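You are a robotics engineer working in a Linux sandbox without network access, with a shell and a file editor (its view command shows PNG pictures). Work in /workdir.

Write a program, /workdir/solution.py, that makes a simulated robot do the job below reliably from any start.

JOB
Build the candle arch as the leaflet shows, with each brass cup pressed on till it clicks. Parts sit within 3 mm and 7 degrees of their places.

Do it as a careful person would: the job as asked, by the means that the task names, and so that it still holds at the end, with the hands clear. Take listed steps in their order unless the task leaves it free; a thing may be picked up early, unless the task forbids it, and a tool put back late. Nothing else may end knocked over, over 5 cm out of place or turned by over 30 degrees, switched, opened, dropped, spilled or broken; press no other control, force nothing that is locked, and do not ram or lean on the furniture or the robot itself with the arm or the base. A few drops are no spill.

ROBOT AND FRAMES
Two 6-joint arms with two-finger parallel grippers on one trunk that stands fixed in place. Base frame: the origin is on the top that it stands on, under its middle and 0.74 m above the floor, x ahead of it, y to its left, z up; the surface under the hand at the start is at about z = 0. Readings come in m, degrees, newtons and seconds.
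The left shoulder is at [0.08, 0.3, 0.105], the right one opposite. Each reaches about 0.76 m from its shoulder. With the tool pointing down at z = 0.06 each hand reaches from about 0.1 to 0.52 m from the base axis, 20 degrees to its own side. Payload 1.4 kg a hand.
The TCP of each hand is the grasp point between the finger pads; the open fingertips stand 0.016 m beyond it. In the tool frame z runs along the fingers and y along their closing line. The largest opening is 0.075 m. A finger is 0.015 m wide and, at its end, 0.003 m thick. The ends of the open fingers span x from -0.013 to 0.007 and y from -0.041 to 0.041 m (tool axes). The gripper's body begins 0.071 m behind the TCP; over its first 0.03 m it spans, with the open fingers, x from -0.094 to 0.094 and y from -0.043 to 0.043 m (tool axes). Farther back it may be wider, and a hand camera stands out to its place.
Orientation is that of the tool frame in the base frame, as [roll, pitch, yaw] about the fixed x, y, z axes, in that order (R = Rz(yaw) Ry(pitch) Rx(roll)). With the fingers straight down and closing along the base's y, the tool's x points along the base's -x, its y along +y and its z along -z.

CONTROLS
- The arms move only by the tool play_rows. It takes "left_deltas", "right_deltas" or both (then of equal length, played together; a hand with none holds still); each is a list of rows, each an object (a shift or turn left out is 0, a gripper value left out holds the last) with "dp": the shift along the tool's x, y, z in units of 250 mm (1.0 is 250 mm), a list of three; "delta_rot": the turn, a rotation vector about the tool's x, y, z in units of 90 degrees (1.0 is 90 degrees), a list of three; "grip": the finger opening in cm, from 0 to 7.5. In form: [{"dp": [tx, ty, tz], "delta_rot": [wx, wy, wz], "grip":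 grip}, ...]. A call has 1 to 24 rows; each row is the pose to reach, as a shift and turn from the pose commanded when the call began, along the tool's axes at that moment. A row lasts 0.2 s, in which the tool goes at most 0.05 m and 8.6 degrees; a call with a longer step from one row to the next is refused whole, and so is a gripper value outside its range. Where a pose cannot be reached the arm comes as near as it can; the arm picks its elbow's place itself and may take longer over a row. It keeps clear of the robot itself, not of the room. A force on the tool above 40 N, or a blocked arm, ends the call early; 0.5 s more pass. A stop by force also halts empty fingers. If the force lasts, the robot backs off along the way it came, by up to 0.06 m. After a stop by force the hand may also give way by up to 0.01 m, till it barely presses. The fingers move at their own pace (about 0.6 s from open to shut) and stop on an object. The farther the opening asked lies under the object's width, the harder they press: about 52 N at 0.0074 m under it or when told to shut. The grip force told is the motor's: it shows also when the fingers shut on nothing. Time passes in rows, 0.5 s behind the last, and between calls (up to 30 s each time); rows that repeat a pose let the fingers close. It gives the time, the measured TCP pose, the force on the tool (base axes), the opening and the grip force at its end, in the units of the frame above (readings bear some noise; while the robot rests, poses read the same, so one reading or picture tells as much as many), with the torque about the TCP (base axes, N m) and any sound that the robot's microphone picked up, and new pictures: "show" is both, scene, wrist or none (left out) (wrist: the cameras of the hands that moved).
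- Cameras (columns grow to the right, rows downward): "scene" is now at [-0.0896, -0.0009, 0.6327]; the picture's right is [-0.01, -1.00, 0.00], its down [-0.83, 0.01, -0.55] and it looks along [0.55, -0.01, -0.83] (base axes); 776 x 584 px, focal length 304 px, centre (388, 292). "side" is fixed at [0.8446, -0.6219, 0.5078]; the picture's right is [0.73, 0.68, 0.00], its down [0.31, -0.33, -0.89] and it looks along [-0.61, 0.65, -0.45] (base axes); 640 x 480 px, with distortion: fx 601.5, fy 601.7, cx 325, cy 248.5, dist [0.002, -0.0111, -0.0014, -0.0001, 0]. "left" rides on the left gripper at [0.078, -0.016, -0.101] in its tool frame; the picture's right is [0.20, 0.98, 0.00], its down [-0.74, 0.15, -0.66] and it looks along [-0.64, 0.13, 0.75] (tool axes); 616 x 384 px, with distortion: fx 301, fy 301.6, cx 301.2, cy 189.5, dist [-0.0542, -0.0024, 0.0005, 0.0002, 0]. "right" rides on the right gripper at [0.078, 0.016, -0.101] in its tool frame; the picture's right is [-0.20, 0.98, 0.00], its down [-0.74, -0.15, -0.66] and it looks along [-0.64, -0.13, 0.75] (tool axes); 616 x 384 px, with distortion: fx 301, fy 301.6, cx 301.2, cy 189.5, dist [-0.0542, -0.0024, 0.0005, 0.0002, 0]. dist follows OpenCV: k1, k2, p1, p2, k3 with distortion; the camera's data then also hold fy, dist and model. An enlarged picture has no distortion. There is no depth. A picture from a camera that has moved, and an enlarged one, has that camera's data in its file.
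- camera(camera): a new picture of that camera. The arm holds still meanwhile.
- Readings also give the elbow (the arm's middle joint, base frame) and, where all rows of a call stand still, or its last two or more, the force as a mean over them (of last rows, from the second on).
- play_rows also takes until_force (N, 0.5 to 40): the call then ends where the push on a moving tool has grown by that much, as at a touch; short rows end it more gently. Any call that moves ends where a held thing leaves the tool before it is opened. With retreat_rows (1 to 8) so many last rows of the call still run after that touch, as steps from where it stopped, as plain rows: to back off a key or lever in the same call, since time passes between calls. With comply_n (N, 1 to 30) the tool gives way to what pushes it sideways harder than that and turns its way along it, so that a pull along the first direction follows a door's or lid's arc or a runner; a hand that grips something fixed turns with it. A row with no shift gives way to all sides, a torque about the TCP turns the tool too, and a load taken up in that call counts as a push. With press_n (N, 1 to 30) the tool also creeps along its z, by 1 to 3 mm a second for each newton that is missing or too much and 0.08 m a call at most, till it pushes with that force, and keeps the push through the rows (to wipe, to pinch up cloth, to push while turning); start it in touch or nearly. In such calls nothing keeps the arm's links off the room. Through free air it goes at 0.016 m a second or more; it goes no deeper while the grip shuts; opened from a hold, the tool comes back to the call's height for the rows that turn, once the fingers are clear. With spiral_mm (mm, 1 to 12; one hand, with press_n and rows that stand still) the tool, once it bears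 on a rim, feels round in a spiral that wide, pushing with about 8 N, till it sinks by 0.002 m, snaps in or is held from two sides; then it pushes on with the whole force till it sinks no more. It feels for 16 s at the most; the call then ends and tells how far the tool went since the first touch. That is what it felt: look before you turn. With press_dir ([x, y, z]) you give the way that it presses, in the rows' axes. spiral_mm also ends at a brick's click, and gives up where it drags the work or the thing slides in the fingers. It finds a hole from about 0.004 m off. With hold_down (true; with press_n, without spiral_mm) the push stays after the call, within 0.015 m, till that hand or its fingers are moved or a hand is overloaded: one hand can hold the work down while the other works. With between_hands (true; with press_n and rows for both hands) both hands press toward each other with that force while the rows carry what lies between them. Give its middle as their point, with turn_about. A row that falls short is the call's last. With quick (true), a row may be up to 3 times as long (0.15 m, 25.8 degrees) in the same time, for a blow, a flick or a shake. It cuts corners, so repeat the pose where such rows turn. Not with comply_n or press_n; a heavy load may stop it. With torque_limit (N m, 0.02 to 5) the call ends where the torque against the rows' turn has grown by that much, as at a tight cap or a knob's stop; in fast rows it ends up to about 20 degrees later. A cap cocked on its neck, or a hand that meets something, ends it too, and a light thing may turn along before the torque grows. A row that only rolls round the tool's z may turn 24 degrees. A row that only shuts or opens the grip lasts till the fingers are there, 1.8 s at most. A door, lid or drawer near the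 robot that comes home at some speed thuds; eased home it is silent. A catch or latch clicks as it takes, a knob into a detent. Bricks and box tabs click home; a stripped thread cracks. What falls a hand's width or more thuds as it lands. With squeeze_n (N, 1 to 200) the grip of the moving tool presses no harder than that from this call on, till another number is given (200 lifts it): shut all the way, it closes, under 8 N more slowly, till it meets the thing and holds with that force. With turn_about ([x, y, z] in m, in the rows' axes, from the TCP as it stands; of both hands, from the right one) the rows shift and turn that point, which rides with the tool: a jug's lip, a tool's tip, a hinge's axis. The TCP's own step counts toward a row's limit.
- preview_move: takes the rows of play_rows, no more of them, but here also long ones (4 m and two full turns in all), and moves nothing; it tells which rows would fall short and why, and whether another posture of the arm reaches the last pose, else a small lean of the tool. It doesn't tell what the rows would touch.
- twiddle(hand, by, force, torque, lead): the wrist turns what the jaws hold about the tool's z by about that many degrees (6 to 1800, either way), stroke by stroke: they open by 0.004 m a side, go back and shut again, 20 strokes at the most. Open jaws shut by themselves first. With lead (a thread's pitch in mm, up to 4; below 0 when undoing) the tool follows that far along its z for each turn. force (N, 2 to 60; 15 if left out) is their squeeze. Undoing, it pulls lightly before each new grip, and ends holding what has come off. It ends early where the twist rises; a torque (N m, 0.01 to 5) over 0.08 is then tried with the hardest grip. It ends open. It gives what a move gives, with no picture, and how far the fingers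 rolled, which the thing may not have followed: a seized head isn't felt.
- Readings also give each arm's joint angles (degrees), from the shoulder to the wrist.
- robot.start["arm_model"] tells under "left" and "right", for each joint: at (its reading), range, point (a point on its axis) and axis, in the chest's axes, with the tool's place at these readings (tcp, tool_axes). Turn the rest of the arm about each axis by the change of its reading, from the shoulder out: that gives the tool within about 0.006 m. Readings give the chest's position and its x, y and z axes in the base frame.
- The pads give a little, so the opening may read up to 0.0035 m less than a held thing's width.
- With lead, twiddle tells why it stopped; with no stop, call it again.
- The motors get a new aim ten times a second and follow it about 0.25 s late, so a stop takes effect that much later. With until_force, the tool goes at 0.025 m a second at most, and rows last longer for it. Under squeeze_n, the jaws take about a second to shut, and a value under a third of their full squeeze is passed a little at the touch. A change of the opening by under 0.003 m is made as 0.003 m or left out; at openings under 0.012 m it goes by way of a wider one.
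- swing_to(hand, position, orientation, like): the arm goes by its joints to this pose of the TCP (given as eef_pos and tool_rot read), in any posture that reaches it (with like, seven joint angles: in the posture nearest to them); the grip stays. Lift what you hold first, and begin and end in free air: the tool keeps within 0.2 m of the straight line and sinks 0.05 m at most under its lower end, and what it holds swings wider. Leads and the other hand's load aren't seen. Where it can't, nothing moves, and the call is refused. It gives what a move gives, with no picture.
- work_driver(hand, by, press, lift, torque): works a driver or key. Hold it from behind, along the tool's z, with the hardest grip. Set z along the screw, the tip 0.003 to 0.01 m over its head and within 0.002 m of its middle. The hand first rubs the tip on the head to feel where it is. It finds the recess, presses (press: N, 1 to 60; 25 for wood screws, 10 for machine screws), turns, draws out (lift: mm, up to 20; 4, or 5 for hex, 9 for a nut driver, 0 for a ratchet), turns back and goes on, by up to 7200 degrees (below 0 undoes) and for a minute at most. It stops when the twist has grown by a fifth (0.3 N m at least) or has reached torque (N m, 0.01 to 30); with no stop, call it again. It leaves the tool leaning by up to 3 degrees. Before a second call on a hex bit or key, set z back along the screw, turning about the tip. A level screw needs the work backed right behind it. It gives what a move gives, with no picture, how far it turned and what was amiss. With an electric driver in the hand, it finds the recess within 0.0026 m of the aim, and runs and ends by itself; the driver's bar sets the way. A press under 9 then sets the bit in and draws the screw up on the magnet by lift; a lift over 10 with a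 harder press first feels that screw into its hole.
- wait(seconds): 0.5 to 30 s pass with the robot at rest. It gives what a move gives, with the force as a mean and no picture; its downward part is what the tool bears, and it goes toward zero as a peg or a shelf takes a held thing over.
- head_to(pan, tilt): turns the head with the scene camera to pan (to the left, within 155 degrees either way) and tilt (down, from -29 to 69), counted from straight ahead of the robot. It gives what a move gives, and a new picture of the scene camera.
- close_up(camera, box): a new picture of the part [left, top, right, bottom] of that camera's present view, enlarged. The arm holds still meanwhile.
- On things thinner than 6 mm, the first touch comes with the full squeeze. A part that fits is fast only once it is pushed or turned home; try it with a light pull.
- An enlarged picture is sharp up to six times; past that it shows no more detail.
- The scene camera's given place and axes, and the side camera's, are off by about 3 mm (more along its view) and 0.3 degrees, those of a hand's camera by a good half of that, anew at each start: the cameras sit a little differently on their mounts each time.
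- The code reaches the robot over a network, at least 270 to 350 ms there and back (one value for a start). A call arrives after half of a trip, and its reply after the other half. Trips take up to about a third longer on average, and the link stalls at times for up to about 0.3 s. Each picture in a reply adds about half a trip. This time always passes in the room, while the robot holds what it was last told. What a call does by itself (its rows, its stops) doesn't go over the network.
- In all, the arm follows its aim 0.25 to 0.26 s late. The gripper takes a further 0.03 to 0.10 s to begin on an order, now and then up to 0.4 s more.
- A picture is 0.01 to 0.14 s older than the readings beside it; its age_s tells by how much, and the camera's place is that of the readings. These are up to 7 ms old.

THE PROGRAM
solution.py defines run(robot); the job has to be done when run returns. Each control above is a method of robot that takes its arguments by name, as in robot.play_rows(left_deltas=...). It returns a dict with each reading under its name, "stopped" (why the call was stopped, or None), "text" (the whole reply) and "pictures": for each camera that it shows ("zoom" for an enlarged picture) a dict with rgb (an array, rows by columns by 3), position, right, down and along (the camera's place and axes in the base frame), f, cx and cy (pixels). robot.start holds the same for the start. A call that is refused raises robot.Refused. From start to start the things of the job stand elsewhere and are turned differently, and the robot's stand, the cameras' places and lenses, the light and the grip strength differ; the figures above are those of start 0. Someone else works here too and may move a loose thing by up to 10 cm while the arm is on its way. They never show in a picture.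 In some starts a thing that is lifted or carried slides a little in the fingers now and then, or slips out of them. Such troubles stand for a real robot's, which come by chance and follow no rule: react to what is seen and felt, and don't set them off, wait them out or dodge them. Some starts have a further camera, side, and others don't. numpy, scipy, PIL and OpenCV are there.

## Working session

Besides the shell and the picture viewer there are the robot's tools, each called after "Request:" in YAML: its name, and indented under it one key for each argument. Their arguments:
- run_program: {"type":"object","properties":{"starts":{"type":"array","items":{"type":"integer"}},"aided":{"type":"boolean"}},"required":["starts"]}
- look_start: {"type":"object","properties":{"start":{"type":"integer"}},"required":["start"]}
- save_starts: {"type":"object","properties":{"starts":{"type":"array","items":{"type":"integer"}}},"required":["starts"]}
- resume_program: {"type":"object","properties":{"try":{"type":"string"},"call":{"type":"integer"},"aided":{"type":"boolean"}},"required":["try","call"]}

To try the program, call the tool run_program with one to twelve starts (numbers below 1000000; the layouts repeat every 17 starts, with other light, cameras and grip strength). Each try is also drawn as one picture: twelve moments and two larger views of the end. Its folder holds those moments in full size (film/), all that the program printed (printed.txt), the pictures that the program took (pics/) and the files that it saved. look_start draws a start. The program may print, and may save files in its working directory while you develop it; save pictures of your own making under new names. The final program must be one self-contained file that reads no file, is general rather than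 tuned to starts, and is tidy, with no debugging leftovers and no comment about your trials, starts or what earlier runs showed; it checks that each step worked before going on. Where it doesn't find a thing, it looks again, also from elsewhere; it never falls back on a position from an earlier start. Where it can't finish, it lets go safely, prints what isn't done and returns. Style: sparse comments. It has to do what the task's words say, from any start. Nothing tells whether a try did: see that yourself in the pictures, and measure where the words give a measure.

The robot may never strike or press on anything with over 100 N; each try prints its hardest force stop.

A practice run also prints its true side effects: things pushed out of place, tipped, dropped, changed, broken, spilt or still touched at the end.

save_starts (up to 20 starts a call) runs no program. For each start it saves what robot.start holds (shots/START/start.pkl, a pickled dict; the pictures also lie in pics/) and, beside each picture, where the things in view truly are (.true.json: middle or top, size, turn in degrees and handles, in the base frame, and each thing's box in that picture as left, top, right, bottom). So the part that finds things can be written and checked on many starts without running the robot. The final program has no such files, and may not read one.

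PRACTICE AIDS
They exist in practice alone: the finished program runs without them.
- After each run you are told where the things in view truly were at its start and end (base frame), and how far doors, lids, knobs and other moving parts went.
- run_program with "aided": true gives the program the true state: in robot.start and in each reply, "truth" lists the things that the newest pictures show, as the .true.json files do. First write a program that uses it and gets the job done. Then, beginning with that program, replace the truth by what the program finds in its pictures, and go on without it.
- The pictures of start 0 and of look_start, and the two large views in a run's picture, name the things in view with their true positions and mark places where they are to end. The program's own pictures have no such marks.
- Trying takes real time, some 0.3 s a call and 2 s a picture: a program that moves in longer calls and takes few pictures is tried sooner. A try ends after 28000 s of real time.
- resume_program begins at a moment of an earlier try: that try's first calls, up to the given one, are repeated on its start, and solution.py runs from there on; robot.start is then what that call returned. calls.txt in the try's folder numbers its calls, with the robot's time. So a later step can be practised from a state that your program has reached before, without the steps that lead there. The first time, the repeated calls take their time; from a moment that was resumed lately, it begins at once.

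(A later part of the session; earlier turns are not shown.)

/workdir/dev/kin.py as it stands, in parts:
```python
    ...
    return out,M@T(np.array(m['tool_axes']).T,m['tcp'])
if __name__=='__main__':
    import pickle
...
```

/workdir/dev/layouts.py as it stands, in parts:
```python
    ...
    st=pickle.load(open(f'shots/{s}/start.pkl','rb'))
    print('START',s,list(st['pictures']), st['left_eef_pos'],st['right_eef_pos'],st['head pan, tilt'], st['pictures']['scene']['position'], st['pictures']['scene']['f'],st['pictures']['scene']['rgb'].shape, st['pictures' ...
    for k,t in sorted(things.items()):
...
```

```bash
cd /workdir; cat > dev/core.py <<'EOF'
import numpy as np, cv2, pickle
from scipy.spatial.transform import Rotation as Rot
np.set_printoptions(precision=4,suppress=True,linewidth=170)
def rpy(a): return Rot.from_euler('xyz',a,degrees=True).as_matrix()
def to_rpy(R): return Rot.from_matrix(R).as_euler('xyz',degrees=True)
def rv(v): return cv2.Rodrigues(np.asarray(v,float))[0]
def logR(R): return Rot.from_matrix(R).as_rotvec()
def T(R=np.eye(3),p=(0,0,0)):
    M=np.eye(4);M[:3,:3]=R;M[:3,3]=p;return M
def inv(M):
    return T(M[:3,:3].T,-M[:3,:3].T@M[:3,3])
def Rx(a): c,s=np.cos(a),np.sin(a);return np.array([[1,0,0],[0,c,-s],[0,s,c]])
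def Ry(a): c,s=np.cos(a),np.sin(a);return np.array([[c,0,s],[0,1,0],[-s,0,c]])
def Rz(a): c,s=np.cos(a),np.sin(a);return np.array([[c,-s,0],[s,c,0],[0,0,1]])
D=np.pi/180
DOWN=np.diag([-1.,1,-1])
def tool(p,yaw=0,tilt=0,roll=0):
    return T(Rz(yaw*D)@Ry(-tilt*D)@Rx(roll*D)@DOWN,p)
SIDE={'left':1,'right':-1}
def angles(hand,q):
    s=SIDE[hand]
    return np.array([-s*q[0],q[1],q[3]-90,q[4],s*(q[5]-90),-s*q[6]])*D
def chain(hand,a):
    M=T(Rz(a[0]),[.06,.3*SIDE[hand],0]);o=[M]
    for R,p in ((Ry(a[1]),[.02,0,.1049]),(Ry(a[2]),[0,0,.264]),(Ry(a[3]),[.245,0,.06]),(Rz(a[4]),[.074,0,0]),(Rx(a[5]),[0,0,0]),(Ry(np.pi/2),[.1663,0,-.044])):
        M=M@T(R,p);o.append(M)
    return o
def fk(hand,a): return chain(hand,a)[-1]
def ik(hand,M):
    R=M[:3,:3];W=M[:3,3]-R@[.044,0,.1663]-[.06,.3*SIDE[hand],.1049]
    a1=np.arctan2(W[1],W[0]);Q=Rz(-a1)@R@Ry(-np.pi/2)
    a5=np.arcsin(np.clip(Q[1,0],-1,1));ph=np.arctan2(-Q[2,0],Q[0,0]);a6=np.arctan2(-Q[1,2],Q[1,1])
    r=np.hypot(W[0],W[1])-.02-.074*np.cos(ph);z=W[2]+.074*np.sin(ph)
    l1,l2=.264,np.hypot(.245,.06);d=np.hypot(r,z)
    if d>l1+l2-1e-4: return None
    a2=np.arctan2(r,z)-np.arccos((l1*l1+d*d-l2*l2)/(2*l1*d))
    e=np.pi-np.arccos((l1*l1+l2*l2-d*d)/(2*l1*l2))
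    a3=e-np.arctan2(.245,.06)
    return np.array([a1,a2,a3,ph-a2-a3,a5,a6])
def pose(r,h): return T(rpy(r[h+'_tool_rot']),r[h+'_eef_pos'])
def diff(A,B): return np.r_[(B[:3,3]-A[:3,3])*1000,logR(B[:3,:3]@A[:3,:3].T)/D]
def row(C,M,grip=None):
    d=inv(C)@M
    o={'dp':(d[:3,3]/.25).tolist(),'delta_rot':(logR(d[:3,:3])/(np.pi/2)).tolist()}
    if grip is not None: o['grip']=grip
    return o
def interp(A,B,step=.03,ang=7):
    w=logR(B[:3,:3]@A[:3,:3].T);d=B[:3,3]-A[:3,3]
    n=max(1,int(np.ceil(max(np.linalg.norm(d)/step,np.linalg.norm(w)/D/ang))))
    return [T(rv(w*k/n)@A[:3,:3],A[:3,3]+d*k/n) for k in range(1,n+1)]
class Arm:
    def __init__(s,robot,h,log):
        s.robot,s.h,s.log=robot,h,log;s.r=robot.start;s.cmd=pose(s.r,h)
    def note(s,r,tag):
        s.r=r;s.log.append((tag,s.h,s.cmd.copy(),r));return r
    def swing(s,M,tag='swing'):
        r=s.robot.swing_to(hand=s.h,position=M[:3,3].tolist(),orientation=to_rpy(M[:3,:3]).tolist())
        s.cmd=M.copy();return s.note(r,tag)
    def play(s,Ms,grip=None,tag='',**kw):
        while Ms:
            part,Ms=Ms[:24],Ms[24:]
            k=dict(kw)
            if Ms: k.pop('show',None)
            r=s.robot.play_rows(**{s.h+'_deltas':[row(s.cmd,M,grip) for M in part]},**k)
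            s.cmd=part[-1].copy()
            if r['stopped']: print('STOP',r['stopped']);break
        return s.note(r,tag)
    def go(s,M,hold=0,step=.03,**kw):
        return s.play(interp(s.cmd,M,step)+[M]*hold,**kw)
    @property
    def now(s): return pose(s.r,s.h)
    @property
    def a(s): return angles(s.h,s.r[s.h+'_joint angles'])
EOF
cat > solution.py <<'EOF'
import sys,os,time
sys.path.insert(0,'/workdir/dev')
from core import *
def run(robot):
    print(os.getcwd())
    log=[]
    L=Arm(robot,'left',log);R=Arm(robot,'right',log)
    def rep(A,tag):
        print(tag,'t',A.r['time'],'err',diff(A.cmd,A.now).round(1),'dq',((A.a-ik(A.h,A.cmd))/D).round(2),'q',(A.a/D).round(0),'F',A.r[A.h+'_wrist_force'])
    t=time.time()
    r=L.go(L.cmd@T(p=[0,0,-.04]));print(r['text'],[k for k in r]);rep(L,'up')
    r=L.swing(tool([.36,.3,.2],0,25));print(r['text']);rep(L,'swing')
    r=robot.wait(seconds=1);L.note(r,'wait');rep(L,'wait')
    B=tool([.36,.1,.13],-30,15)
    L.go(tool([.36,.1,.2],-30,25));rep(L,'go')
    L.go(B);rep(L,'go')
    L.go(B,hold=3);rep(L,'hold')
    print(time.time()-t)
    for ax in range(3):
        for sg in (1,-1,-1,1):
            for k in range(6):
                d=np.zeros(3);d[ax]=sg*.002
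                L.go(T(p=d)@L.cmd);rep(L,f'ax{ax} {sg} '+str(diff(B,L.now)[:3].round(1)))
    print(time.time()-t)
    r=L.go(B,show='wrist');print(time.time()-t,{k:v for k,v in r['pictures']['left'].items() if k!='rgb'})
    r=robot.close_up(camera='left',box=[200,50,400,175]);print(time.time()-t,{k:v for k,v in r['pictures']['zoom'].items() if k!='rgb'},r['pictures']['zoom']['rgb'].shape, list(r))
    r=robot.camera(camera='side');print(time.time()-t)
    pickle.dump(log,open('log.pkl','wb'))
EOF
python3 - <<'EOF'
import sys;sys.path.insert(0,'/workdir/dev')
from core import *
for s in (0,2,11):
    st=pickle.load(open(f'/workdir/shots/{s}/start.pkl','rb'))
    for h in SIDE:
        a=angles(h,st['arm_model'][h]['at'])
        print(diff(fk(h,a),pose(st,h)),(ik(h,pose(st,h))-a)/D)
EOF
```

```text
[-0.1031 -0.0224  0.2035  0.0326 -0.0428  0.0202] [-0.0154 -0.0643  0.039  -0.0175  0.0329 -0.0354]
[-0.0322  0.0143  0.0384 -0.038  -0.023  -0.0499] [ 0.0129 -0.0311  0.0318 -0.0239 -0.0379  0.0629]
[ 0.1525 -0.0036  0.1376 -0.0491 -0.0023 -0.0201] [ 0.0187  0.0385 -0.0871  0.0462 -0.0492  0.0386]
[ 0.0534 -0.0573  0.0906 -0.0445 -0.0485  0.0304] [-0.0052 -0.0452  0.0169 -0.0352  0.0185 -0.0357]
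[0.119  0.041  0.1459 0.0168 0.0423 0.0279] [-0.0412  0.0321 -0.0583  0.0343  0.045  -0.069 ]
[ 0.0585  0.035   0.1212 -0.0184  0.0292 -0.0498] [ 0.0072  0.0481 -0.0921  0.0731 -0.0178  0.0572]
```

Request:
run_program:
  starts: [0]
  aided: true

```text
start 0: the program ran to its end; ended at 87 s after 81 calls; force stops 0; side effects: none; picture: runs/003_start0/film.png
truly, at the start (base frame, m): candle arch foot middle [0.35, 0.021, 0.014], turned -85.0 degrees; short column middle [0.396, 0.473, 0.027], turned 143.0 degrees; medium column middle [0.328, 0.192, 0.029], turned 3.0 degrees; tall column middle [0.34, 0.345, 0.06], turned -90.0 degrees; medium column middle [0.367, 0.265, 0.047], turned 146.0 degrees; short column middle [0.239, 0.215, 0.027], turned 50.0 degrees; wooden heart middle [0.272, 0.425, 0.034], turned -90.0 degrees; wooden star middle [0.272, 0.345, 0.039], turned -90.0 degrees; wooden heart middle [0.272, 0.265, 0.034], turned -90.0 degrees; arch candle middle [0.422, -0.187, 0.052], turned -93.0 degrees; arch candle middle [0.419, -0.235, 0.052], turned -93.0 degrees; arch candle middle [0.417, -0.283, 0.052], turned -93.0 degrees; arch candle middle [0.414, -0.331, 0.052], turned -93.0 degrees; arch candle middle [0.412, -0.379, 0.052], turned -93.0 degrees; brass candle cup middle [0.279, -0.194, 0.022], turned -93.0 degrees; brass candle cup middle [0.16, -0.371, 0.014], turned -97.0 degrees
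truly, at the end (base frame, m): candle arch foot middle [0.35, 0.021, 0.014], turned -85.0 degrees; short column middle [0.396, 0.473, 0.027], turned 143.0 degrees; medium column middle [0.328, 0.192, 0.029], turned 3.0 degrees; tall column middle [0.34, 0.345, 0.06], turned -90.0 degrees; medium column middle [0.367, 0.265, 0.047], turned 146.0 degrees; short column middle [0.239, 0.215, 0.027], turned 50.0 degrees; wooden heart middle [0.272, 0.425, 0.034], turned -90.0 degrees; wooden star middle [0.272, 0.345, 0.039], turned -90.0 degrees; wooden heart middle [0.272, 0.265, 0.034], turned -90.0 degrees; arch candle middle [0.422, -0.187, 0.052], turned -93.0 degrees; arch candle middle [0.419, -0.235, 0.052], turned -93.0 degrees; arch candle middle [0.417, -0.283, 0.052], turned -93.0 degrees; arch candle middle [0.414, -0.331, 0.052], turned -93.0 degrees; arch candle middle [0.412, -0.379, 0.052], turned -93.0 degrees; brass candle cup middle [0.279, -0.194, 0.022], turned -93.0 degrees; brass candle cup middle [0.16, -0.371, 0.014], turned -97.0 degrees
0.5 -4.8] t 74.0 err [-0.6  0.5 -0.8  0.1  0.3  0.3] dq [ 0.1   0.18 -0.03  0.22 -0.16 -0.23] q [-34.  15.  -4.  64.   1.  -4.] F [1.2, -1.0, 0.3]
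ax2 -1 [-0.7 -0.2 -5.8] t 75.0 err [-0.7 -0.2  0.2  0.1  0.3  0.2] dq [-0.    0.2  -0.3   0.38 -0.06 -0.23] q [-34.  15.  -3.  63.   1.  -4.] F [-0.5, -0.5, 0.7]
ax2 -1 [-0.5  0.  -7.8] t 76.0 err [-0.5  0.   0.2  0.1  0.3  0.2] dq [-0.    0.21 -0.27  0.33 -0.06 -0.23] q [-34.  15.  -3.  63.   1.  -4.] F [-0.1, -0.7, 1.9]
ax2 -1 [-0.2 -0.5 -9.2] t 77.1 err [-0.2 -0.5  0.8  0.   0.2  0.2] dq [-0.    0.22 -0.44  0.39 -0.16 -0.23] q [-34.  15.  -3.  63.   1.  -4.] F [1.2, -0.3, 0.7]
ax2 -1 [ -0.7   0.1 -12.5] t 78.2 err [-0.7  0.1 -0.5  0.1  0.3  0.2] dq [-0.    0.12 -0.1   0.25 -0.16 -0.23] q [-34.  15.  -2.  62.   1.  -4.] F [2.0, -0.7, 1.3]
ax2 1 [ -0.4  -0.4 -11.4] t 79.2 err [-0.4 -0.4 -1.4  0.   0.2  0.2] dq [-0.    0.12  0.16 -0.11 -0.06 -0.23] q [-34.  15.  -2.  62.   1.  -4.] F [0.5, -1.2, -1.3]
ax2 1 [ 0.  -0.7 -8.8] t 80.2 err [ 0.  -0.7 -0.8 -0.2  0.1  0.1] dq [-0.    0.11  0.03 -0.17 -0.06 -0.23] q [-34.  15.  -3.  62.   1.  -4.] F [0.3, -0.4, -1.0]
ax2 1 [-0.6 -0.4 -7. ] t 81.2 err [-0.6 -0.4 -1.  -0.2  0.1  0.1] dq [-0.   -0.    0.3  -0.22 -0.06 -0.23] q [-34.  15.  -3.  63.   1.  -4.] F [-0.1, 1.1, -0.2]
ax2 1 [ 0.5 -0.5 -4.3] t 82.2 err [ 0.5 -0.5 -0.3 -0.2  0.   0.2] dq [ 0.1  -0.02  0.07 -0.18 -0.16 -0.13] q [-34.  15.  -4.  63.   1.  -4.] F [-2.5, 0.3, -1.1]
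ax2 1 [ 0.8 -0.2 -2.2] t 83.3 err [ 0.8 -0.2 -0.2 -0.2  0.   0.2] dq [ 0.1  -0.04  0.05 -0.24 -0.16 -0.13] q [-34.  15.  -4.  64.   1.  -4.] F [-1.7, 0.4, -0.8]
ax2 1 [ 0.4 -0.6 -0.4] t 84.4 err [ 0.4 -0.6 -0.4 -0.3 -0.1  0.1] dq [-0.   -0.06  0.13 -0.3  -0.06 -0.23] q [-34.  15.  -4.  64.   1.  -4.] F [-1.1, 1.0, -1.2]
64.59561419487
66.52854752540588 {'position': array([0.2639, 0.1368, 0.2062]), 'right': array([ 0.3185,  0.9462, -0.0567]), 'down': array([ 0.5468, -0.1346,  0.8263]), 'along': array([ 0.7743, -0.2942, -0.5602]), 'f': 301.0, 'cx': 301.2, 'cy': 189.5, 'fy': 301.6, 'dist': array([-0.0542, -0.0024,  0.0005,  0.0002,  0.    ]), 'model': 'radial', 'age_s': 0.021}
67.38294219970703 {'position': array([0.2639, 0.1368, 0.2062]), 'right': array([ 0.3185,  0.9462, -0.0567]), 'down': array([ 0.5468, -0.1345,  0.8264]), 'along': array([ 0.7743, -0.2943, -0.5601]), 'f': 909.0, 'cx': 311.8, 'cy': 428.7, 'age_s': 0.045} (385, 616, 3) ['stopped', 'text', '3.02 times; it has an f, cx and cy of its own', 'truth', 'pictures']
68.37447881698608
```

```bash
cd /workdir; cat runs/003_start0/printed.txt | cut -c1-190 | grep -v -e '^right_' -e chest | head -90; ls runs/003_start0 . ; cat runs/003_start0/calls.txt | head -5 | cut -c1-300
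```

```text
/workdir/runs/003_start0
time: 1.1
left_eef_pos: [0.3988, 0.2968, 0.1549]
left_tool_rot: [-179.7, 0.5, -179.8]
left_wrist_force: [-2.4, -1.0, -1.1]
left_wrist_torque: [0.0, 0.0, -0.02]
left_finger_gap: 0.0751
left_grip_force: 0.2
left_joint angles: [0.3, 25.6, 0.0, 66.2, 87.7, 89.7, 0.5]
left_elbow: [0.1939, 0.2988, 0.3429]
left hand out of reach, approached as far as the arm can: row 2 (row 2: joint 4 at its end (1 is at the shoulder); short by 0.022 m and 0.0 degrees)
left joints allow a turn about the tool's z of: [120.0, -120.0]
head pan, tilt: [-0.8, 56.6] ['stopped', 'text', 'time', 'left_eef_pos', 'left_tool_rot', 'left_wrist_force', 'left_wrist_torque', 'left_finger_gap', 'left_grip_force', 'left_joint angles', 
up t 1.1 err [  0.   -0.6 -21.2   0.   -0.2  -0.1] dq [-0.08 -1.78  7.67 -6.08 -0.    0.02] q [ -0.  26. -24.  88.  -0.  -0.] F [-2.4, -1.0, -1.1]
time: 2.5
left_eef_pos: [0.3597, 0.2988, 0.1988]
left_tool_rot: [-179.7, 24.7, -179.9]
left_wrist_force: [0.3, -0.9, 1.5]
left_wrist_torque: [-0.06, -0.03, 0.05]
left_finger_gap: 0.0751
left_grip_force: 0.1
left_joint angles: [0.1, -5.2, 0.0, 93.4, 67.1, 89.8, 0.1]
left_elbow: [0.056, 0.3001, 0.368]
head pan, tilt: [-0.8, 56.6]
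swing t 2.5 err [-0.3 -1.2 -1.2 -0.3  0.3 -0. ] dq [-0.1   0.1   0.12  0.08 -0.2  -0.1 ] q [-0. -5.  3. 67. -0. -0.] F [0.3, -0.9, 1.5]
wait t 4.3 err [-0.3 -1.1 -1.  -0.3  0.3 -0. ] dq [-0.    0.1   0.12  0.08 -0.2  -0.1 ] q [-0. -5.  3. 67. -0. -0.] F [0.4, -0.8, -0.3]
go t 6.6 err [ 0.2  1.   1.9 -0.2 -0.2  0.3] dq [ 0.13 -0.19 -0.14 -0.02 -0.   -0.15] q [-34.   8. -10.  67.   2.  -4.] F [-0.6, 0.8, -0.7]
go t 8.0 err [ 0.2  2.1  3.1  0.1 -0.3  0.3] dq [ 0.2  -0.36 -0.27  0.4   0.14 -0.03] q [-34.  15.  -5.  65.   1.  -4.] F [-0.6, 0.3, 0.6]
hold t 9.7 err [-0.1  1.8  2.   0.1 -0.2  0.2] dq [ 0.1  -0.36 -0.07  0.3   0.14 -0.03] q [-34.  15.  -5.  65.   1.  -4.] F [0.0, -0.1, 0.0]
6.976244926452637
ax0 1 [0.6 1.8 1.5] t 10.7 err [-1.4  1.8  1.5  0.2 -0.1  0.3] dq [ 0.02 -0.44  0.32  0.19  0.19 -0.2 ] q [-34.  15.  -5.  65.   1.  -4.] F [-1.7, 0.5, -0.3]
ax0 1 [2.7 1.6 0.6] t 11.7 err [-1.3  1.6  0.6  0.2 -0.1  0.4] dq [ 0.05 -0.42  0.51 -0.01  0.23 -0.27] q [-33.  16.  -5.  65.   1.  -4.] F [-0.9, 0.4, 0.1]
ax0 1 [5.2 1.3 0.7] t 12.8 err [-0.8  1.3  0.7  0.1 -0.2  0.5] dq [-0.03 -0.4   0.4  -0.12  0.28 -0.43] q [-33.  16.  -6.  65.   1.  -4.] F [-1.2, -0.1, -1.8]
ax0 1 [8.  1.2 0.9] t 13.8 err [ 0.   1.2  0.9 -0.1 -0.3  0.5] dq [ 0.1  -0.39  0.4  -0.23  0.22 -0.4 ] q [-33.  16.  -6.  65.   1.  -3.] F [-1.0, 0.6, -1.2]
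ax0 1 [10.  -0.1  1.2] t 14.9 err [ 0.  -0.1  1.2 -0.1 -0.4  0.5] dq [-0.07 -0.38  0.21 -0.25  0.27 -0.46] q [-33.  17.  -7.  65.   1.  -3.] F [-3.2, 0.7, -0.8]
ax0 1 [12.3  0.   0.1] t 16.0 err [ 0.3  0.   0.1 -0.  -0.2  0.4] dq [-0.04 -0.17  0.22 -0.27  0.21 -0.43] q [-33.  17.  -7.  65.   1.  -3.] F [-2.0, 0.9, -0.9]
ax0 -1 [11.6 -0.2  0. ] t 17.0 err [ 1.6 -0.2  0.  -0.  -0.2  0.3] dq [ 0.03  0.12 -0.19 -0.15  0.17 -0.26] q [-33.  17.  -7.  65.   1.  -3.] F [0.4, -0.7, 1.1]
ax0 -1 [ 9.2  0.3 -0.3] t 18.1 err [ 1.2  0.3 -0.3  0.1 -0.   0.2] dq [ 0.1   0.21 -0.2  -0.03  0.12 -0.1 ] q [-33.  17.  -7.  65.   1.  -3.] F [0.6, -0.8, 0.8]
ax0 -1 [ 6.9  0.3 -1.1] t 19.1 err [ 0.9  0.3 -1.1  0.2  0.1  0. ] dq [ 0.07  0.3  -0.2   0.08  0.08  0.07] q [-33.  17.  -6.  65.   1.  -3.] F [1.5, -0.7, -1.0]
ax0 -1 [ 4.1  0.4 -1.3] t 20.1 err [ 0.1  0.4 -1.3  0.2  0.2 -0.1] dq [ 0.05  0.28 -0.09  0.09  0.03  0.13] q [-33.  16.  -6.  65.   1.  -3.] F [1.8, -1.4, 1.1]
ax0 -1 [ 2.6  0.6 -1. ] t 21.1 err [ 0.6  0.6 -1.   0.3  0.3 -0.2] dq [ 0.12  0.36 -0.28  0.19 -0.01  0.3 ] q [-33.  16.  -5.  65.   1.  -3.] F [1.5, -1.2, 0.1]
ax0 -1 [ 0.2  0.6 -0.9] t 22.1 err [ 0.2  0.6 -0.9  0.3  0.3 -0.2] dq [ 0.1   0.34 -0.17  0.3  -0.06  0.37] q [-34.  16.  -5.  65.   1.  -3.] F [1.6, -0.9, 0.9]
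ax0 -1 [-2.2  0.9 -0.4] t 23.2 err [-0.2  0.9 -0.4  0.3  0.3 -0.2] dq [ 0.07  0.22 -0.15  0.29 -0.1   0.34] q [-34.  15.  -4.  65.   1.  -3.] F [2.8, -1.2, 1.0]
ax0 -1 [-4.   0.7 -0.7] t 24.2 err [ 0.   0.7 -0.7  0.2  0.3 -0.3] dq [ 0.15  0.19 -0.12  0.19 -0.05  0.31] q [-34.  15.  -4.  64.   1.  -4.] F [2.2, -0.5, 0.7]
ax0 -1 [-6.2  0.7 -0.6] t 25.2 err [-0.2  0.7 -0.6  0.2  0.3 -0.2] dq [ 0.13  0.17 -0.19  0.28 -0.09  0.29] q [-34.  14.  -3.  64.   1.  -4.] F [1.5, -0.2, 0.9]
ax0 -1 [-7.8  0.9 -0.4] t 26.2 err [ 0.2  0.9 -0.4  0.1  0.3 -0.2] dq [ 0.22  0.24 -0.16  0.27 -0.24  0.37] q [-34.  14.  -3.  64.   1.  -4.] F [1.6, -0.3, 1.0]
ax0 -1 [-9.6  0.5 -0.4] t 27.3 err [ 0.4  0.5 -0.4  0.1  0.4 -0.2] dq [ 0.2   0.31 -0.32  0.26 -0.19  0.44] q [-34.  14.  -2.  64.   1.  -4.] F [0.4, -0.3, 0.1]
ax0 -1 [-11.9   0.3  -0.1] t 28.3 err [ 0.1  0.3 -0.1  0.1  0.4 -0.3] dq [ 0.09  0.28 -0.28  0.34 -0.24  0.32] q [-35.  13.  -2.  64.   1.  -4.] F [1.7, -2.0, 0.1]
ax0 1 [-10.2  -0.3   0.7] t 29.3 err [-0.2 -0.3  0.7 -0.2  0.1 -0.2] dq [-0.    0.01 -0.22  0.16 -0.19  0.14] q [-35.  13.  -2.  64.   1.  -4.] F [-1.7, 1.2, -1.5]
ax0 1 [-8.7  0.   0.1] t 30.4 err [-0.7  0.   0.1 -0.1  0.2 -0.1] dq [ 0.02 -0.16  0.14  0.07 -0.14 -0.03] q [-34.  14.  -2.  64.   1.  -4.] F [-1.6, 0.5, -0.5]
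ax0 1 [-6.4 -0.2  0.4] t 31.4 err [-0.4 -0.2  0.4 -0.2  0.1  0. ] dq [ 0.03 -0.13  0.11 -0.02 -0.09 -0.11] q [-34.  14.  -3.  64.   1.  -4.] F [-1.3, 0.6, -1.1]
ax0 1 [-4.1  0.   0.6] t 32.4 err [-0.1  0.   0.6 -0.3 -0.1  0.2] dq [ 0.05 -0.21  0.08 -0.11 -0.15 -0.19] q [-34.  14.  -4.  64.   1.  -4.] F [-1.0, 0.5, -1.4]
ax0 1 [-1.8 -0.5  0.9] t 33.4 err [ 0.2 -0.5  0.9 -0.3 -0.2  0.2] dq [-0.03 -0.08 -0.05 -0.11 -0.1  -0.26] q [-34.  15.  -4.  64.   1.  -4.] F [-2.3, 0.8, -0.1]
ax0 1 [ 0.  -1.1  0.8] t 34.5 err [ 0.  -1.1  0.8 -0.2 -0.2  0.4] dq [-0.1  -0.06  0.03 -0.2  -0.06 -0.43] q [-34.  15.  -4.  64.   1.  -4.] F [-0.8, 0.5, -0.4]
ax1 1 [1.1 1.1 1. ] t 35.5 err [ 1.1 -0.9  1.  -0.2 -0.1  0.3] dq [ 0.03  0.09 -0.29 -0.03  0.01 -0.29] q [-33.  15.  -4.  64.   1.  -4.] F [-0.7, 0.2, -0.8]
ax1 1 [ 0.3  3.7 -0.6] t 36.6 err [ 0.3 -0.3 -0.6  0.   0.1  0.3] dq [-0.04  0.24 -0.11  0.04  0.08 -0.34] q [-33.  15.  -4.  64.   1.  -3.] F [0.5, 0.2, 0.2]
ax1 1 [ 0.3  5.9 -0.1] t 37.6 err [ 0.3 -0.1 -0.1  0.1  0.   0.3] dq [-0.01  0.19 -0.12  0.11  0.15 -0.3 ] q [-33.  15.  -4.  64.   1.  -3.] F [0.6, -0.5, 0.3]
ax1 1 [-1.   8.4 -0.9] t 38.6 err [-1.   0.4 -0.9  0.2  0.2  0.4] dq [-0.08  0.04  0.07  0.18  0.22 -0.47] q [-33.  14.  -3.  64.   1.  -3.] F [0.9, -0.8, 0.8]
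ax1 1 [-0.1 10.9 -0.3] t 39.7 err [-0.1  0.9 -0.3  0.2  0.2  0.3] dq [ 0.05  0.08 -0.04  0.24  0.19 -0.33] q [-32.  14.  -3.  64.   1.  -3.] F [2.0, -2.3, 0.4]
ax1 1 [-0.1 12.7 -0.2] t 40.7 err [-0.1  0.7 -0.2  0.2  0.2  0.3] dq [-0.02  0.23 -0.14  0.31  0.16 -0.29] q [-32.  14.  -3.  64.   1.  -2.] F [0.5, -1.0, 0.4]
ax1 -1 [-0.7 10.6 -0.4] t 41.8 err [-0.7  0.6 -0.4  0.3  0.1  0.2] dq [ 0.05 -0.02  0.06  0.24  0.19 -0.13] q [-32.  14.  -3.  64.   1.  -2.] F [-0.6, 0.9, -1.1]
ax1 -1 [-1.   9.4  0.1] t 42.8 err [-1.   1.4  0.1  0.2  0.1 -0.1] dq [ 0.02 -0.26  0.27  0.08  0.12  0.13] q [-33.  14.  -3.  64.   1.  -2.] F [-0.9, 2.1, -1.1]
ax1 -1 [-0.4  7.   0.1] t 43.8 err [-0.4  1.   0.1  0.1  0.  -0.2] dq [-0.01 -0.11  0.18  0.01  0.05  0.3 ] q [-33.  14.  -3.  64.   1.  -2.] F [-1.7, 2.0, -1.0]
ax1 -1 [-0.3  4.6  0.4] t 44.8 err [-0.3  0.6  0.4 -0.   0.  -0.2] dq [ 0.06 -0.16  0.19 -0.06 -0.02  0.26] q [-33.  15.  -4.  64.   1.  -3.] F [-1.1, 2.1, -0.7]
ax1 -1 [0.4 1.9 0.9] t 45.9 err [ 0.4 -0.1  0.9 -0.1 -0.2 -0.2] dq [ 0.03 -0.11  0.01 -0.13 -0.09  0.21] q [-33.  15.  -4.  64.   1.  -3.] F [-1.9, 1.4, 0.6]
ax1 -1 [0.7 0.1 0.4] t 47.0 err [ 0.7  0.1  0.4 -0.2 -0.1 -0.2] dq [ 0.1  -0.06  0.03 -0.2  -0.16  0.27] q [-34.  15.  -4.  64.   1.  -3.] F [-1.0, 0.6, -0.7]
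ax1 -1 [ 1.3 -2.1  0.9] t 48.0 err [ 1.3 -0.1  0.9 -0.2 -0.2 -0.2] dq [ 0.16 -0.02 -0.14 -0.18 -0.22  0.33] q [-34.  15.  -5.  64.   1.  -4.] F [-0.1, 0.0, 0.8]
ax1 -1 [ 0.6 -4.1  0.1] t 49.0 err [ 0.6 -0.1  0.1 -0.3 -0.1 -0.3] dq [ 0.12 -0.07  0.09 -0.26 -0.29  0.28] q [-34.  16.  -5.  64.   1.  -4.] F [-1.6, 1.6, -1.0]
ax1 -1 [ 1.2 -5.5  0.3] t 50.1 err [ 1.2  0.5  0.3 -0.3 -0.1 -0.3] dq [ 0.28 -0.13  0.13 -0.24 -0.36  0.43] q [-34.  16.  -5.  64.   1.  -4.] F [-0.3, 0.9, -0.8]
ax1 -1 [ 0.5 -8.4 -0.2] t 51.2 err [ 0.5 -0.4 -0.2 -0.3  0.1 -0.3] dq [ 0.14 -0.1   0.17 -0.32 -0.33  0.38] q [-35.  16.  -6.  64.   1.  -4.] F [-1.7, 1.0, -0.2]
ax1 -1 [  0.8 -10.6   0.3] t 52.2 err [ 0.8 -0.6  0.3 -0.4 -0.1 -0.4] dq [ 0.1  -0.06  0.01 -0.3  -0.39  0.43] q [-35.  16.  -6.  64.   1.  -4.] F [-2.1, 1.2, -0.7]
ax1 -1 [  1.2 -12.4  -0.2] t 53.2 err [ 1.2 -0.4 -0.2 -0.5 -0.1 -0.4] dq [ 0.16 -0.03  0.06 -0.39 -0.46  0.48] q [-35.  17.  -6.  64.   1.  -5.] F [-1.3, 1.2, -0.8]
ax1 1 [  1.4 -11.5   0.1] t 54.2 err [ 1.4 -1.5  0.1 -0.4  0.  -0.3] dq [-0.    0.24 -0.19 -0.2  -0.39  0.23] q [-35.  17.  -6.  65.   1.  -5.] F [0.5, -0.8, -0.3]
ax1 1 [ 0.9 -9.9 -0.5] t 55.3 err [ 0.9 -1.9 -0.5 -0.3  0.1 -0.1] dq [ 0.04  0.3  -0.33 -0.12 -0.33 -0.02] q [-35.  16.  -6.  65.   1.  -5.] F [1.5, -0.4, 0.2]
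ax1 1 [ 1.2 -7.6 -0.1] t 56.3 err [ 1.2 -1.6 -0.1 -0.3  0.1  0.2] dq [ 0.08  0.37 -0.37 -0.04 -0.26 -0.17] q [-34.  16.  -6.  65.   1.  -4.] F [0.1, -0.3, -0.1]
ax1 1 [-0.2 -5.  -0.4] t 57.3 err [-0.2 -1.  -0.4 -0.2  0.2  0.2] dq [ 0.02  0.23 -0.21  0.04 -0.19 -0.32] q [-34.  16.  -5.  65.   1.  -4.] F [1.4, -1.5, 0.3]
ax1 1 [-0.2 -2.6 -0.6] t 58.3 err [-0.2 -0.6 -0.6 -0.1  0.3  0.2] dq [-0.04  0.18 -0.14  0.12 -0.12 -0.27] q [-34.  16.  -5.  65.   1.  -4.] F [1.1, -1.0, 0.7]
ax1 1 [-0.3 -1.2 -0.1] t 59.4 err [-0.3 -1.2 -0.1 -0.1  0.3  0.2] dq [-0.1   0.24 -0.27  0.2  -0.06 -0.43] q [-34.  15.  -5.  65.   1.  -4.] F [1.7, -1.5, 1.1]
ax2 1 [-0.6 -1.   0.6] t 60.4 err [-0.6 -1.  -1.4 -0.1  0.3  0.3] dq [-0.1   0.11  0.12 -0.17 -0.16 -0.43] q [-34.  15.  -5.  65.   1.  -4.] F [1.2, -0.7, -0.2]
ax2 1 [ 0.8 -0.8  2.9] t 61.4 err [ 0.8 -0.8 -1.1 -0.2  0.1  0.2] dq [ 0.1   0.18  0.12 -0.33 -0.16 -0.23] q [-34.  15.  -5.  65.   1.  -4.] F [-0.2, 0.8, -1.1]
ax2 1 [ 0.  -0.4  4.4] t 62.5 err [ 0.  -0.4 -1.6 -0.1  0.2  0.2] dq [-0.    0.05  0.32 -0.3  -0.16 -0.23] q [-34.  15.  -6.  66.   1.  -4.] F [0.4, -0.9, 0.1]
ax2 1 [ 0.3 -0.1  6.4] t 63.5 err [ 0.3 -0.1 -1.6 -0.2  0.1  0.2] dq [ 0.1   0.01  0.32 -0.46 -0.16 -0.23] q [-34.  15.  -6.  66.   1.  -4.] F [-0.2, -0.6, -0.9]
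ax2 1 [ 0.6 -0.8  8.6] t 64.6 err [ 0.6 -0.8 -1.4 -0.2  0.   0.1] dq [-0.   -0.03  0.33 -0.53 -0.06 -0.23] q [-34.  15.  -7.  66.   1.  -4.] F [-1.4, 0.5, -1.1]
ax2 1 [-0.2 -0.2 10.7] t 65.7 err [-0.2 -0.2 -1.3 -0.2  0.1  0.1] dq [-0.   -0.08  0.45 -0.4  -0.16 -0.23] q [-34.  15.  -7.  67.   1.  -4.] F [-0.7, 0.1, -1.0]
ax2 -1 [-0.4 -0.4 10.2] t 66.7 err [-0.4 -0.4  0.2 -0.2  0.1  0.1] dq [-0.   -0.03 -0.07  0.07 -0.16 -0.23] q [-34.  15.  -7.  67.   1.  -4.] F [0.3, 0.4, 0.2]
ax2 -1 [-0.5 -0.3  7.7] t 67.8 err [-0.5 -0.3 -0.3 -0.1  0.3  0.1] dq [-0.    0.01  0.02  0.04 -0.16 -0.23] q [-34.  15.  -6.  66.   1.  -4.] F [-0.2, -0.6, 0.1]
ax2 -1 [-0.4  0.1  6. ] t 68.8 err [-0.4  0.1  0.   0.   0.2  0.2] dq [ 0.1   0.05 -0.08  0.2  -0.16 -0.23] q [-34.  15.  -6.  66.   1.  -4.] F [0.5, 0.0, 0.2]
ax2 -1 [-1.1 -0.4  3.6] t 69.8 err [-1.1 -0.4 -0.4  0.1  0.3  0.1] dq [-0.1   0.08  0.02  0.17 -0.06 -0.23] q [-34.  15.  -6.  66.   1.  -4.] F [-0.2, 0.2, 0.6]
ax2 -1 [-0.6  0.2  1.8] t 70.8 err [-0.6  0.2 -0.2  0.1  0.3  0.2] dq [-0.    0.11 -0.08  0.33 -0.16 -0.23] q [-34.  15.  -5.  65.   1.  -4.] F [0.9, -0.7, 0.3]
ax2 -1 [-1.1 -0.1  0.1] t 71.8 err [-1.1 -0.1  0.1  0.1  0.3  0.2] dq [-0.    0.14 -0.17  0.4  -0.16 -0.23] q [-34.  15.  -5.  65.   1.  -4.] F [0.5, -1.4, 0.6]
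.:
dev
pics
runs
shots
solution.py
start0

runs/003_start0:
calls.txt
film
film.png
log.pkl
pics
printed.txt
solution.py
1 1.1 s play_rows
2 2.5 s swing_to
3 4.3 s wait
4 6.6 s play_rows
5 8.0 s play_rows
```

View /workdir/runs/003_start0/film.png

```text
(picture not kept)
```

```bash
cd /workdir; cat >> dev/core.py <<'EOF'
LIM=np.array([[-148,148],[-88,118],[-88,85],[-88,88],[-88,88],[-118,118]])*D
def ok(h,M,m=3):
    a=ik(h,M)
    return a is not None and (a>LIM[:,0]+m*D).all() and (a<LIM[:,1]-m*D).all() and a[2]>-68*D
def cam_pose(p): return T(np.c_[p['right'],p['down'],p['along']],p['position'])
def mount(h):
    s=SIDE[h];r=np.array([.2*s,.98,0]);r/=np.linalg.norm(r);a=np.array([-.64,.13*s,.75]);a-=r*(a@r);a/=np.linalg.norm(a)
    return T(np.c_[r,np.cross(a,r),a],[.078,-.016*s,-.101])
EOF
cat > solution.py <<'EOF'
import sys,os,time
sys.path.insert(0,'/workdir/dev')
from core import *
def run(robot):
    log=[];rng=np.random.default_rng(int(robot.start['pictures']['scene']['f']))
    A={h:Arm(robot,h,log) for h in SIDE}
    foot=[t for t in robot.start['truth'] if 'foot' in t['name']][0]
    F=np.array(foot['centre']);F[2]=.028
    def park(h):
        a=A[h];p=a.cmd[:3,3]
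        a.swing(fk(h,np.array([ik(h,a.cmd)[0]/D,0,-5,65,0,0])*D))
        a.swing(fk(h,np.array([SIDE[h]*75,-10,-5,65,0,0])*D))
    for h in SIDE: park(h)
    r=robot.head_to(pan=0,tilt=55);log.append(('head',None,None,r))
    p=r['pictures']['scene'];c=inv(cam_pose(p))@np.r_[F,1];u=c[:2]/c[2]*p['f']+[p['cx'],p['cy']]
    r=robot.close_up(camera='scene',box=[int(u[0]-88),int(u[1]-66),int(u[0]+88),int(u[1]+66)]);log.append(('zoomfoot',None,None,r))
    for h in SIDE:
        a=A[h];n=0
        a.swing(fk(h,np.array([-SIDE[h]*20,-10,-5,65,0,0])*D))
        while n<16:
            base=np.arctan2(F[1]-.3*SIDE[h],F[0]-.06)/D
            M=tool([0,0,0],base+rng.uniform(-60,60),rng.uniform(0,40),rng.uniform(-20,20))
            C=M@mount(h);d=C[:3,:3]@np.array([rng.uniform(-.15,.15),rng.uniform(-.4,-.25),1]);d/=np.linalg.norm(d)
            M[:3,3]=F-d*rng.uniform(.17,.33)-C[:3,3]
            if not ok(h,M) or M[2,3]<.09 or M[0,3]>.39 or abs(M[1,3]-F[1])>.15: continue
            if M[2,3]<.13 and abs(M[1,3]-F[1])>.08: continue
            if n==0: a.swing(T(p=[0,0,0])@M if M[2,3]>.16 else M);a.go(M,show='wrist',tag='view')
            else: a.go(M,show='wrist',tag='view')
            n+=1
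        park(h)
    pickle.dump(log,open('log.pkl','wb'))
EOF
```

```text
(no output)
```

Request:
run_program:
  starts: [4,8,5]
  aided: true

```text
start 4: the program ran to its end; ended at 102 s after 46 calls; force stops 0; side effects: none; picture: runs/004_start4/film.png
truly, at the start (base frame, m): candle arch foot middle [0.287, -0.001, 0.014], turned -172.0 degrees; short column middle [0.352, 0.317, 0.035], turned -106.0 degrees; medium column middle [0.409, 0.271, 0.047], turned 114.0 degrees; tall column middle [0.341, 0.36, 0.06], turned -93.0 degrees; medium column middle [0.337, 0.401, 0.047], turned 145.0 degrees; short column middle [0.375, 0.214, 0.027], turned -31.0 degrees; wooden heart middle [0.278, 0.444, 0.034], turned -93.0 degrees; wooden star middle [0.273, 0.364, 0.039], turned -93.0 degrees; wooden heart middle [0.268, 0.284, 0.034], turned -93.0 degrees; arch candle middle [0.41, -0.189, 0.052], turned -90.0 degrees; arch candle middle [0.41, -0.237, 0.052], turned -90.0 degrees; arch candle middle [0.41, -0.285, 0.052], turned -90.0 degrees; arch candle middle [0.41, -0.333, 0.052], turned -90.0 degrees; arch candle middle [0.41, -0.381, 0.052], turned -90.0 degrees; brass candle cup middle [0.256, -0.17, 0.022], turned 76.0 degrees; brass candle cup middle [0.243, -0.289, 0.022], turned 38.0 degrees
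truly, at the end (base frame, m): candle arch foot middle [0.287, -0.001, 0.014], turned -172.0 degrees; short column middle [0.352, 0.317, 0.035], turned -106.0 degrees; medium column middle [0.409, 0.271, 0.047], turned 114.0 degrees; tall column middle [0.341, 0.36, 0.06], turned -93.0 degrees; medium column middle [0.337, 0.401, 0.047], turned 145.0 degrees; short column middle [0.375, 0.214, 0.027], turned -31.0 degrees; wooden heart middle [0.278, 0.444, 0.034], turned -93.0 degrees; wooden star middle [0.273, 0.364, 0.039], turned -93.0 degrees; wooden heart middle [0.268, 0.284, 0.034], turned -93.0 degrees; arch candle middle [0.41, -0.189, 0.052], turned -90.0 degrees; arch candle middle [0.41, -0.237, 0.052], turned -90.0 degrees; arch candle middle [0.41, -0.285, 0.052], turned -90.0 degrees; arch candle middle [0.41, -0.333, 0.052], turned -90.0 degrees; arch candle middle [0.41, -0.381, 0.052], turned -90.0 degrees; brass candle cup middle [0.256, -0.17, 0.022], turned 76.0 degrees; brass candle cup middle [0.243, -0.289, 0.022], turned 38.0 degrees

start 8: the program ran to its end; ended at 98 s after 46 calls; force stops 0; side effects: none; picture: runs/004_start8/film.png
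truly, at the start (base frame, m): candle arch foot middle [0.295, 0.057, 0.014], turned 140.0 degrees; short column middle [0.368, 0.395, 0.035], turned -15.0 degrees; medium column middle [0.389, 0.267, 0.047], turned 50.0 degrees; tall column middle [0.34, 0.345, 0.06], turned -90.0 degrees; medium column middle [0.313, 0.414, 0.047], turned 142.0 degrees; short column middle [0.413, 0.348, 0.035], turned 7.0 degrees; wooden heart middle [0.272, 0.425, 0.034], turned -90.0 degrees; wooden star middle [0.272, 0.345, 0.039], turned -90.0 degrees; wooden heart middle [0.272, 0.265, 0.034], turned -90.0 degrees; arch candle middle [0.41, -0.189, 0.052], turned -90.0 degrees; arch candle middle [0.41, -0.237, 0.052], turned -90.0 degrees; arch candle middle [0.41, -0.285, 0.052], turned -90.0 degrees; arch candle middle [0.41, -0.333, 0.052], turned -90.0 degrees; arch candle middle [0.41, -0.381, 0.052], turned -90.0 degrees; brass candle cup middle [0.257, -0.182, 0.022], turned 144.0 degrees; brass candle cup middle [0.155, -0.297, 0.014], turned 111.0 degrees
truly, at the end (base frame, m): candle arch foot middle [0.295, 0.057, 0.014], turned 140.0 degrees; short column middle [0.368, 0.395, 0.035], turned -15.0 degrees; medium column middle [0.389, 0.267, 0.047], turned 50.0 degrees; tall column middle [0.34, 0.345, 0.06], turned -90.0 degrees; medium column middle [0.313, 0.414, 0.047], turned 142.0 degrees; short column middle [0.413, 0.348, 0.035], turned 7.0 degrees; wooden heart middle [0.272, 0.425, 0.034], turned -90.0 degrees; wooden star middle [0.272, 0.345, 0.039], turned -90.0 degrees; wooden heart middle [0.272, 0.265, 0.034], turned -90.0 degrees; arch candle middle [0.41, -0.189, 0.052], turned -90.0 degrees; arch candle middle [0.41, -0.237, 0.052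], turned -90.0 degrees; arch candle middle [0.41, -0.285, 0.052], turned -90.0 degrees; arch candle middle [0.41, -0.333, 0.052], turned -90.0 degrees; arch candle middle [0.41, -0.381, 0.052], turned -90.0 degrees; brass candle cup middle [0.257, -0.182, 0.022], turned 144.0 degrees; brass candle cup middle [0.155, -0.297, 0.014], turned 111.0 degrees

start 5: the program ran to its end; ended at 94 s after 46 calls; force stops 0; side effects: none; picture: runs/004_start5/film.png
truly, at the start (base frame, m): candle arch foot middle [0.341, 0.042, 0.014], turned -94.0 degrees; short column middle [0.395, 0.23, 0.035], turned 19.0 degrees; medium column middle [0.437, 0.433, 0.047], turned 41.0 degrees; tall column middle [0.34, 0.345, 0.06], turned -90.0 degrees; medium column middle [0.411, 0.345, 0.047], turned -170.0 degrees; short column middle [0.228, 0.47, 0.027], turned 173.0 degrees; wooden heart middle [0.272, 0.425, 0.034], turned -90.0 degrees; wooden star middle [0.272, 0.345, 0.039], turned -90.0 degrees; wooden heart middle [0.272, 0.265, 0.034], turned -90.0 degrees; arch candle middle [0.41, -0.189, 0.052], turned -90.0 degrees; arch candle middle [0.41, -0.237, 0.052], turned -90.0 degrees; arch candle middle [0.41, -0.285, 0.052], turned -90.0 degrees; arch candle middle [0.41, -0.333, 0.052], turned -90.0 degrees; arch candle middle [0.41, -0.381, 0.052], turned -90.0 degrees; brass candle cup middle [0.324, -0.168, 0.022], turned -148.0 degrees; brass candle cup middle [0.181, -0.306, 0.014], turned 130.0 degrees
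truly, at the end (base frame, m): candle arch foot middle [0.341, 0.042, 0.014], turned -94.0 degrees; short column middle [0.395, 0.23, 0.035], turned 19.0 degrees; medium column middle [0.437, 0.433, 0.047], turned 41.0 degrees; tall column middle [0.34, 0.345, 0.06], turned -90.0 degrees; medium column middle [0.411, 0.345, 0.047], turned -170.0 degrees; short column middle [0.228, 0.47, 0.027], turned 173.0 degrees; wooden heart middle [0.272, 0.425, 0.034], turned -90.0 degrees; wooden star middle [0.272, 0.345, 0.039], turned -90.0 degrees; wooden heart middle [0.272, 0.265, 0.034], turned -90.0 degrees; arch candle middle [0.41, -0.189, 0.052], turned -90.0 degrees; arch candle middle [0.41, -0.237, 0.052], turned -90.0 degrees; arch candle middle [0.41, -0.285, 0.052], turned -90.0 degrees; arch candle middle [0.41, -0.333, 0.052], turned -90.0 degrees; arch candle middle [0.41, -0.381, 0.052], turned -90.0 degrees; brass candle cup middle [0.324, -0.168, 0.022], turned -148.0 degrees; brass candle cup middle [0.181, -0.306, 0.014], turned 130.0 degrees
```

```bash
cd /workdir; cat runs/004_start*/printed.txt; cat > dev/mv.py <<'EOF'
import sys,cv2,numpy as np
def montage(ims,cols,out,scale=1,labels=None):
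    ims=[cv2.resize(i,None,fx=scale,fy=scale,interpolation=cv2.INTER_AREA if scale<1 else cv2.INTER_CUBIC) for i in ims]
    h=max(i.shape[0] for i in ims);w=max(i.shape[1] for i in ims)
    rows=(len(ims)+cols-1)//cols
    M=np.zeros((rows*h,cols*w,3),np.uint8)
    for k,i in enumerate(ims):
        i=i.copy()
        if labels: cv2.putText(i,str(labels[k]),(4,16),0,.55,(0,255,255),2)
        M[k//cols*h:k//cols*h+i.shape[0],k%cols*w:k%cols*w+i.shape[1]]=i
    cv2.imwrite(out,M)
if __name__=='__main__':
    fs=sys.argv[3:]
    montage([cv2.imread(f) for f in fs],int(sys.argv[1]),'/workdir/dev/m.png',float(sys.argv[2]),[f.split('/')[-1][:-4] for f in fs])
EOF
python3 dev/mv.py 4 0.6 $(ls runs/004_start8/pics/*_left.png | sed -n 2,9p) $(ls runs/004_start8/pics/*_right.png | sed -n 2,9p)
```

```text
(no output)
```

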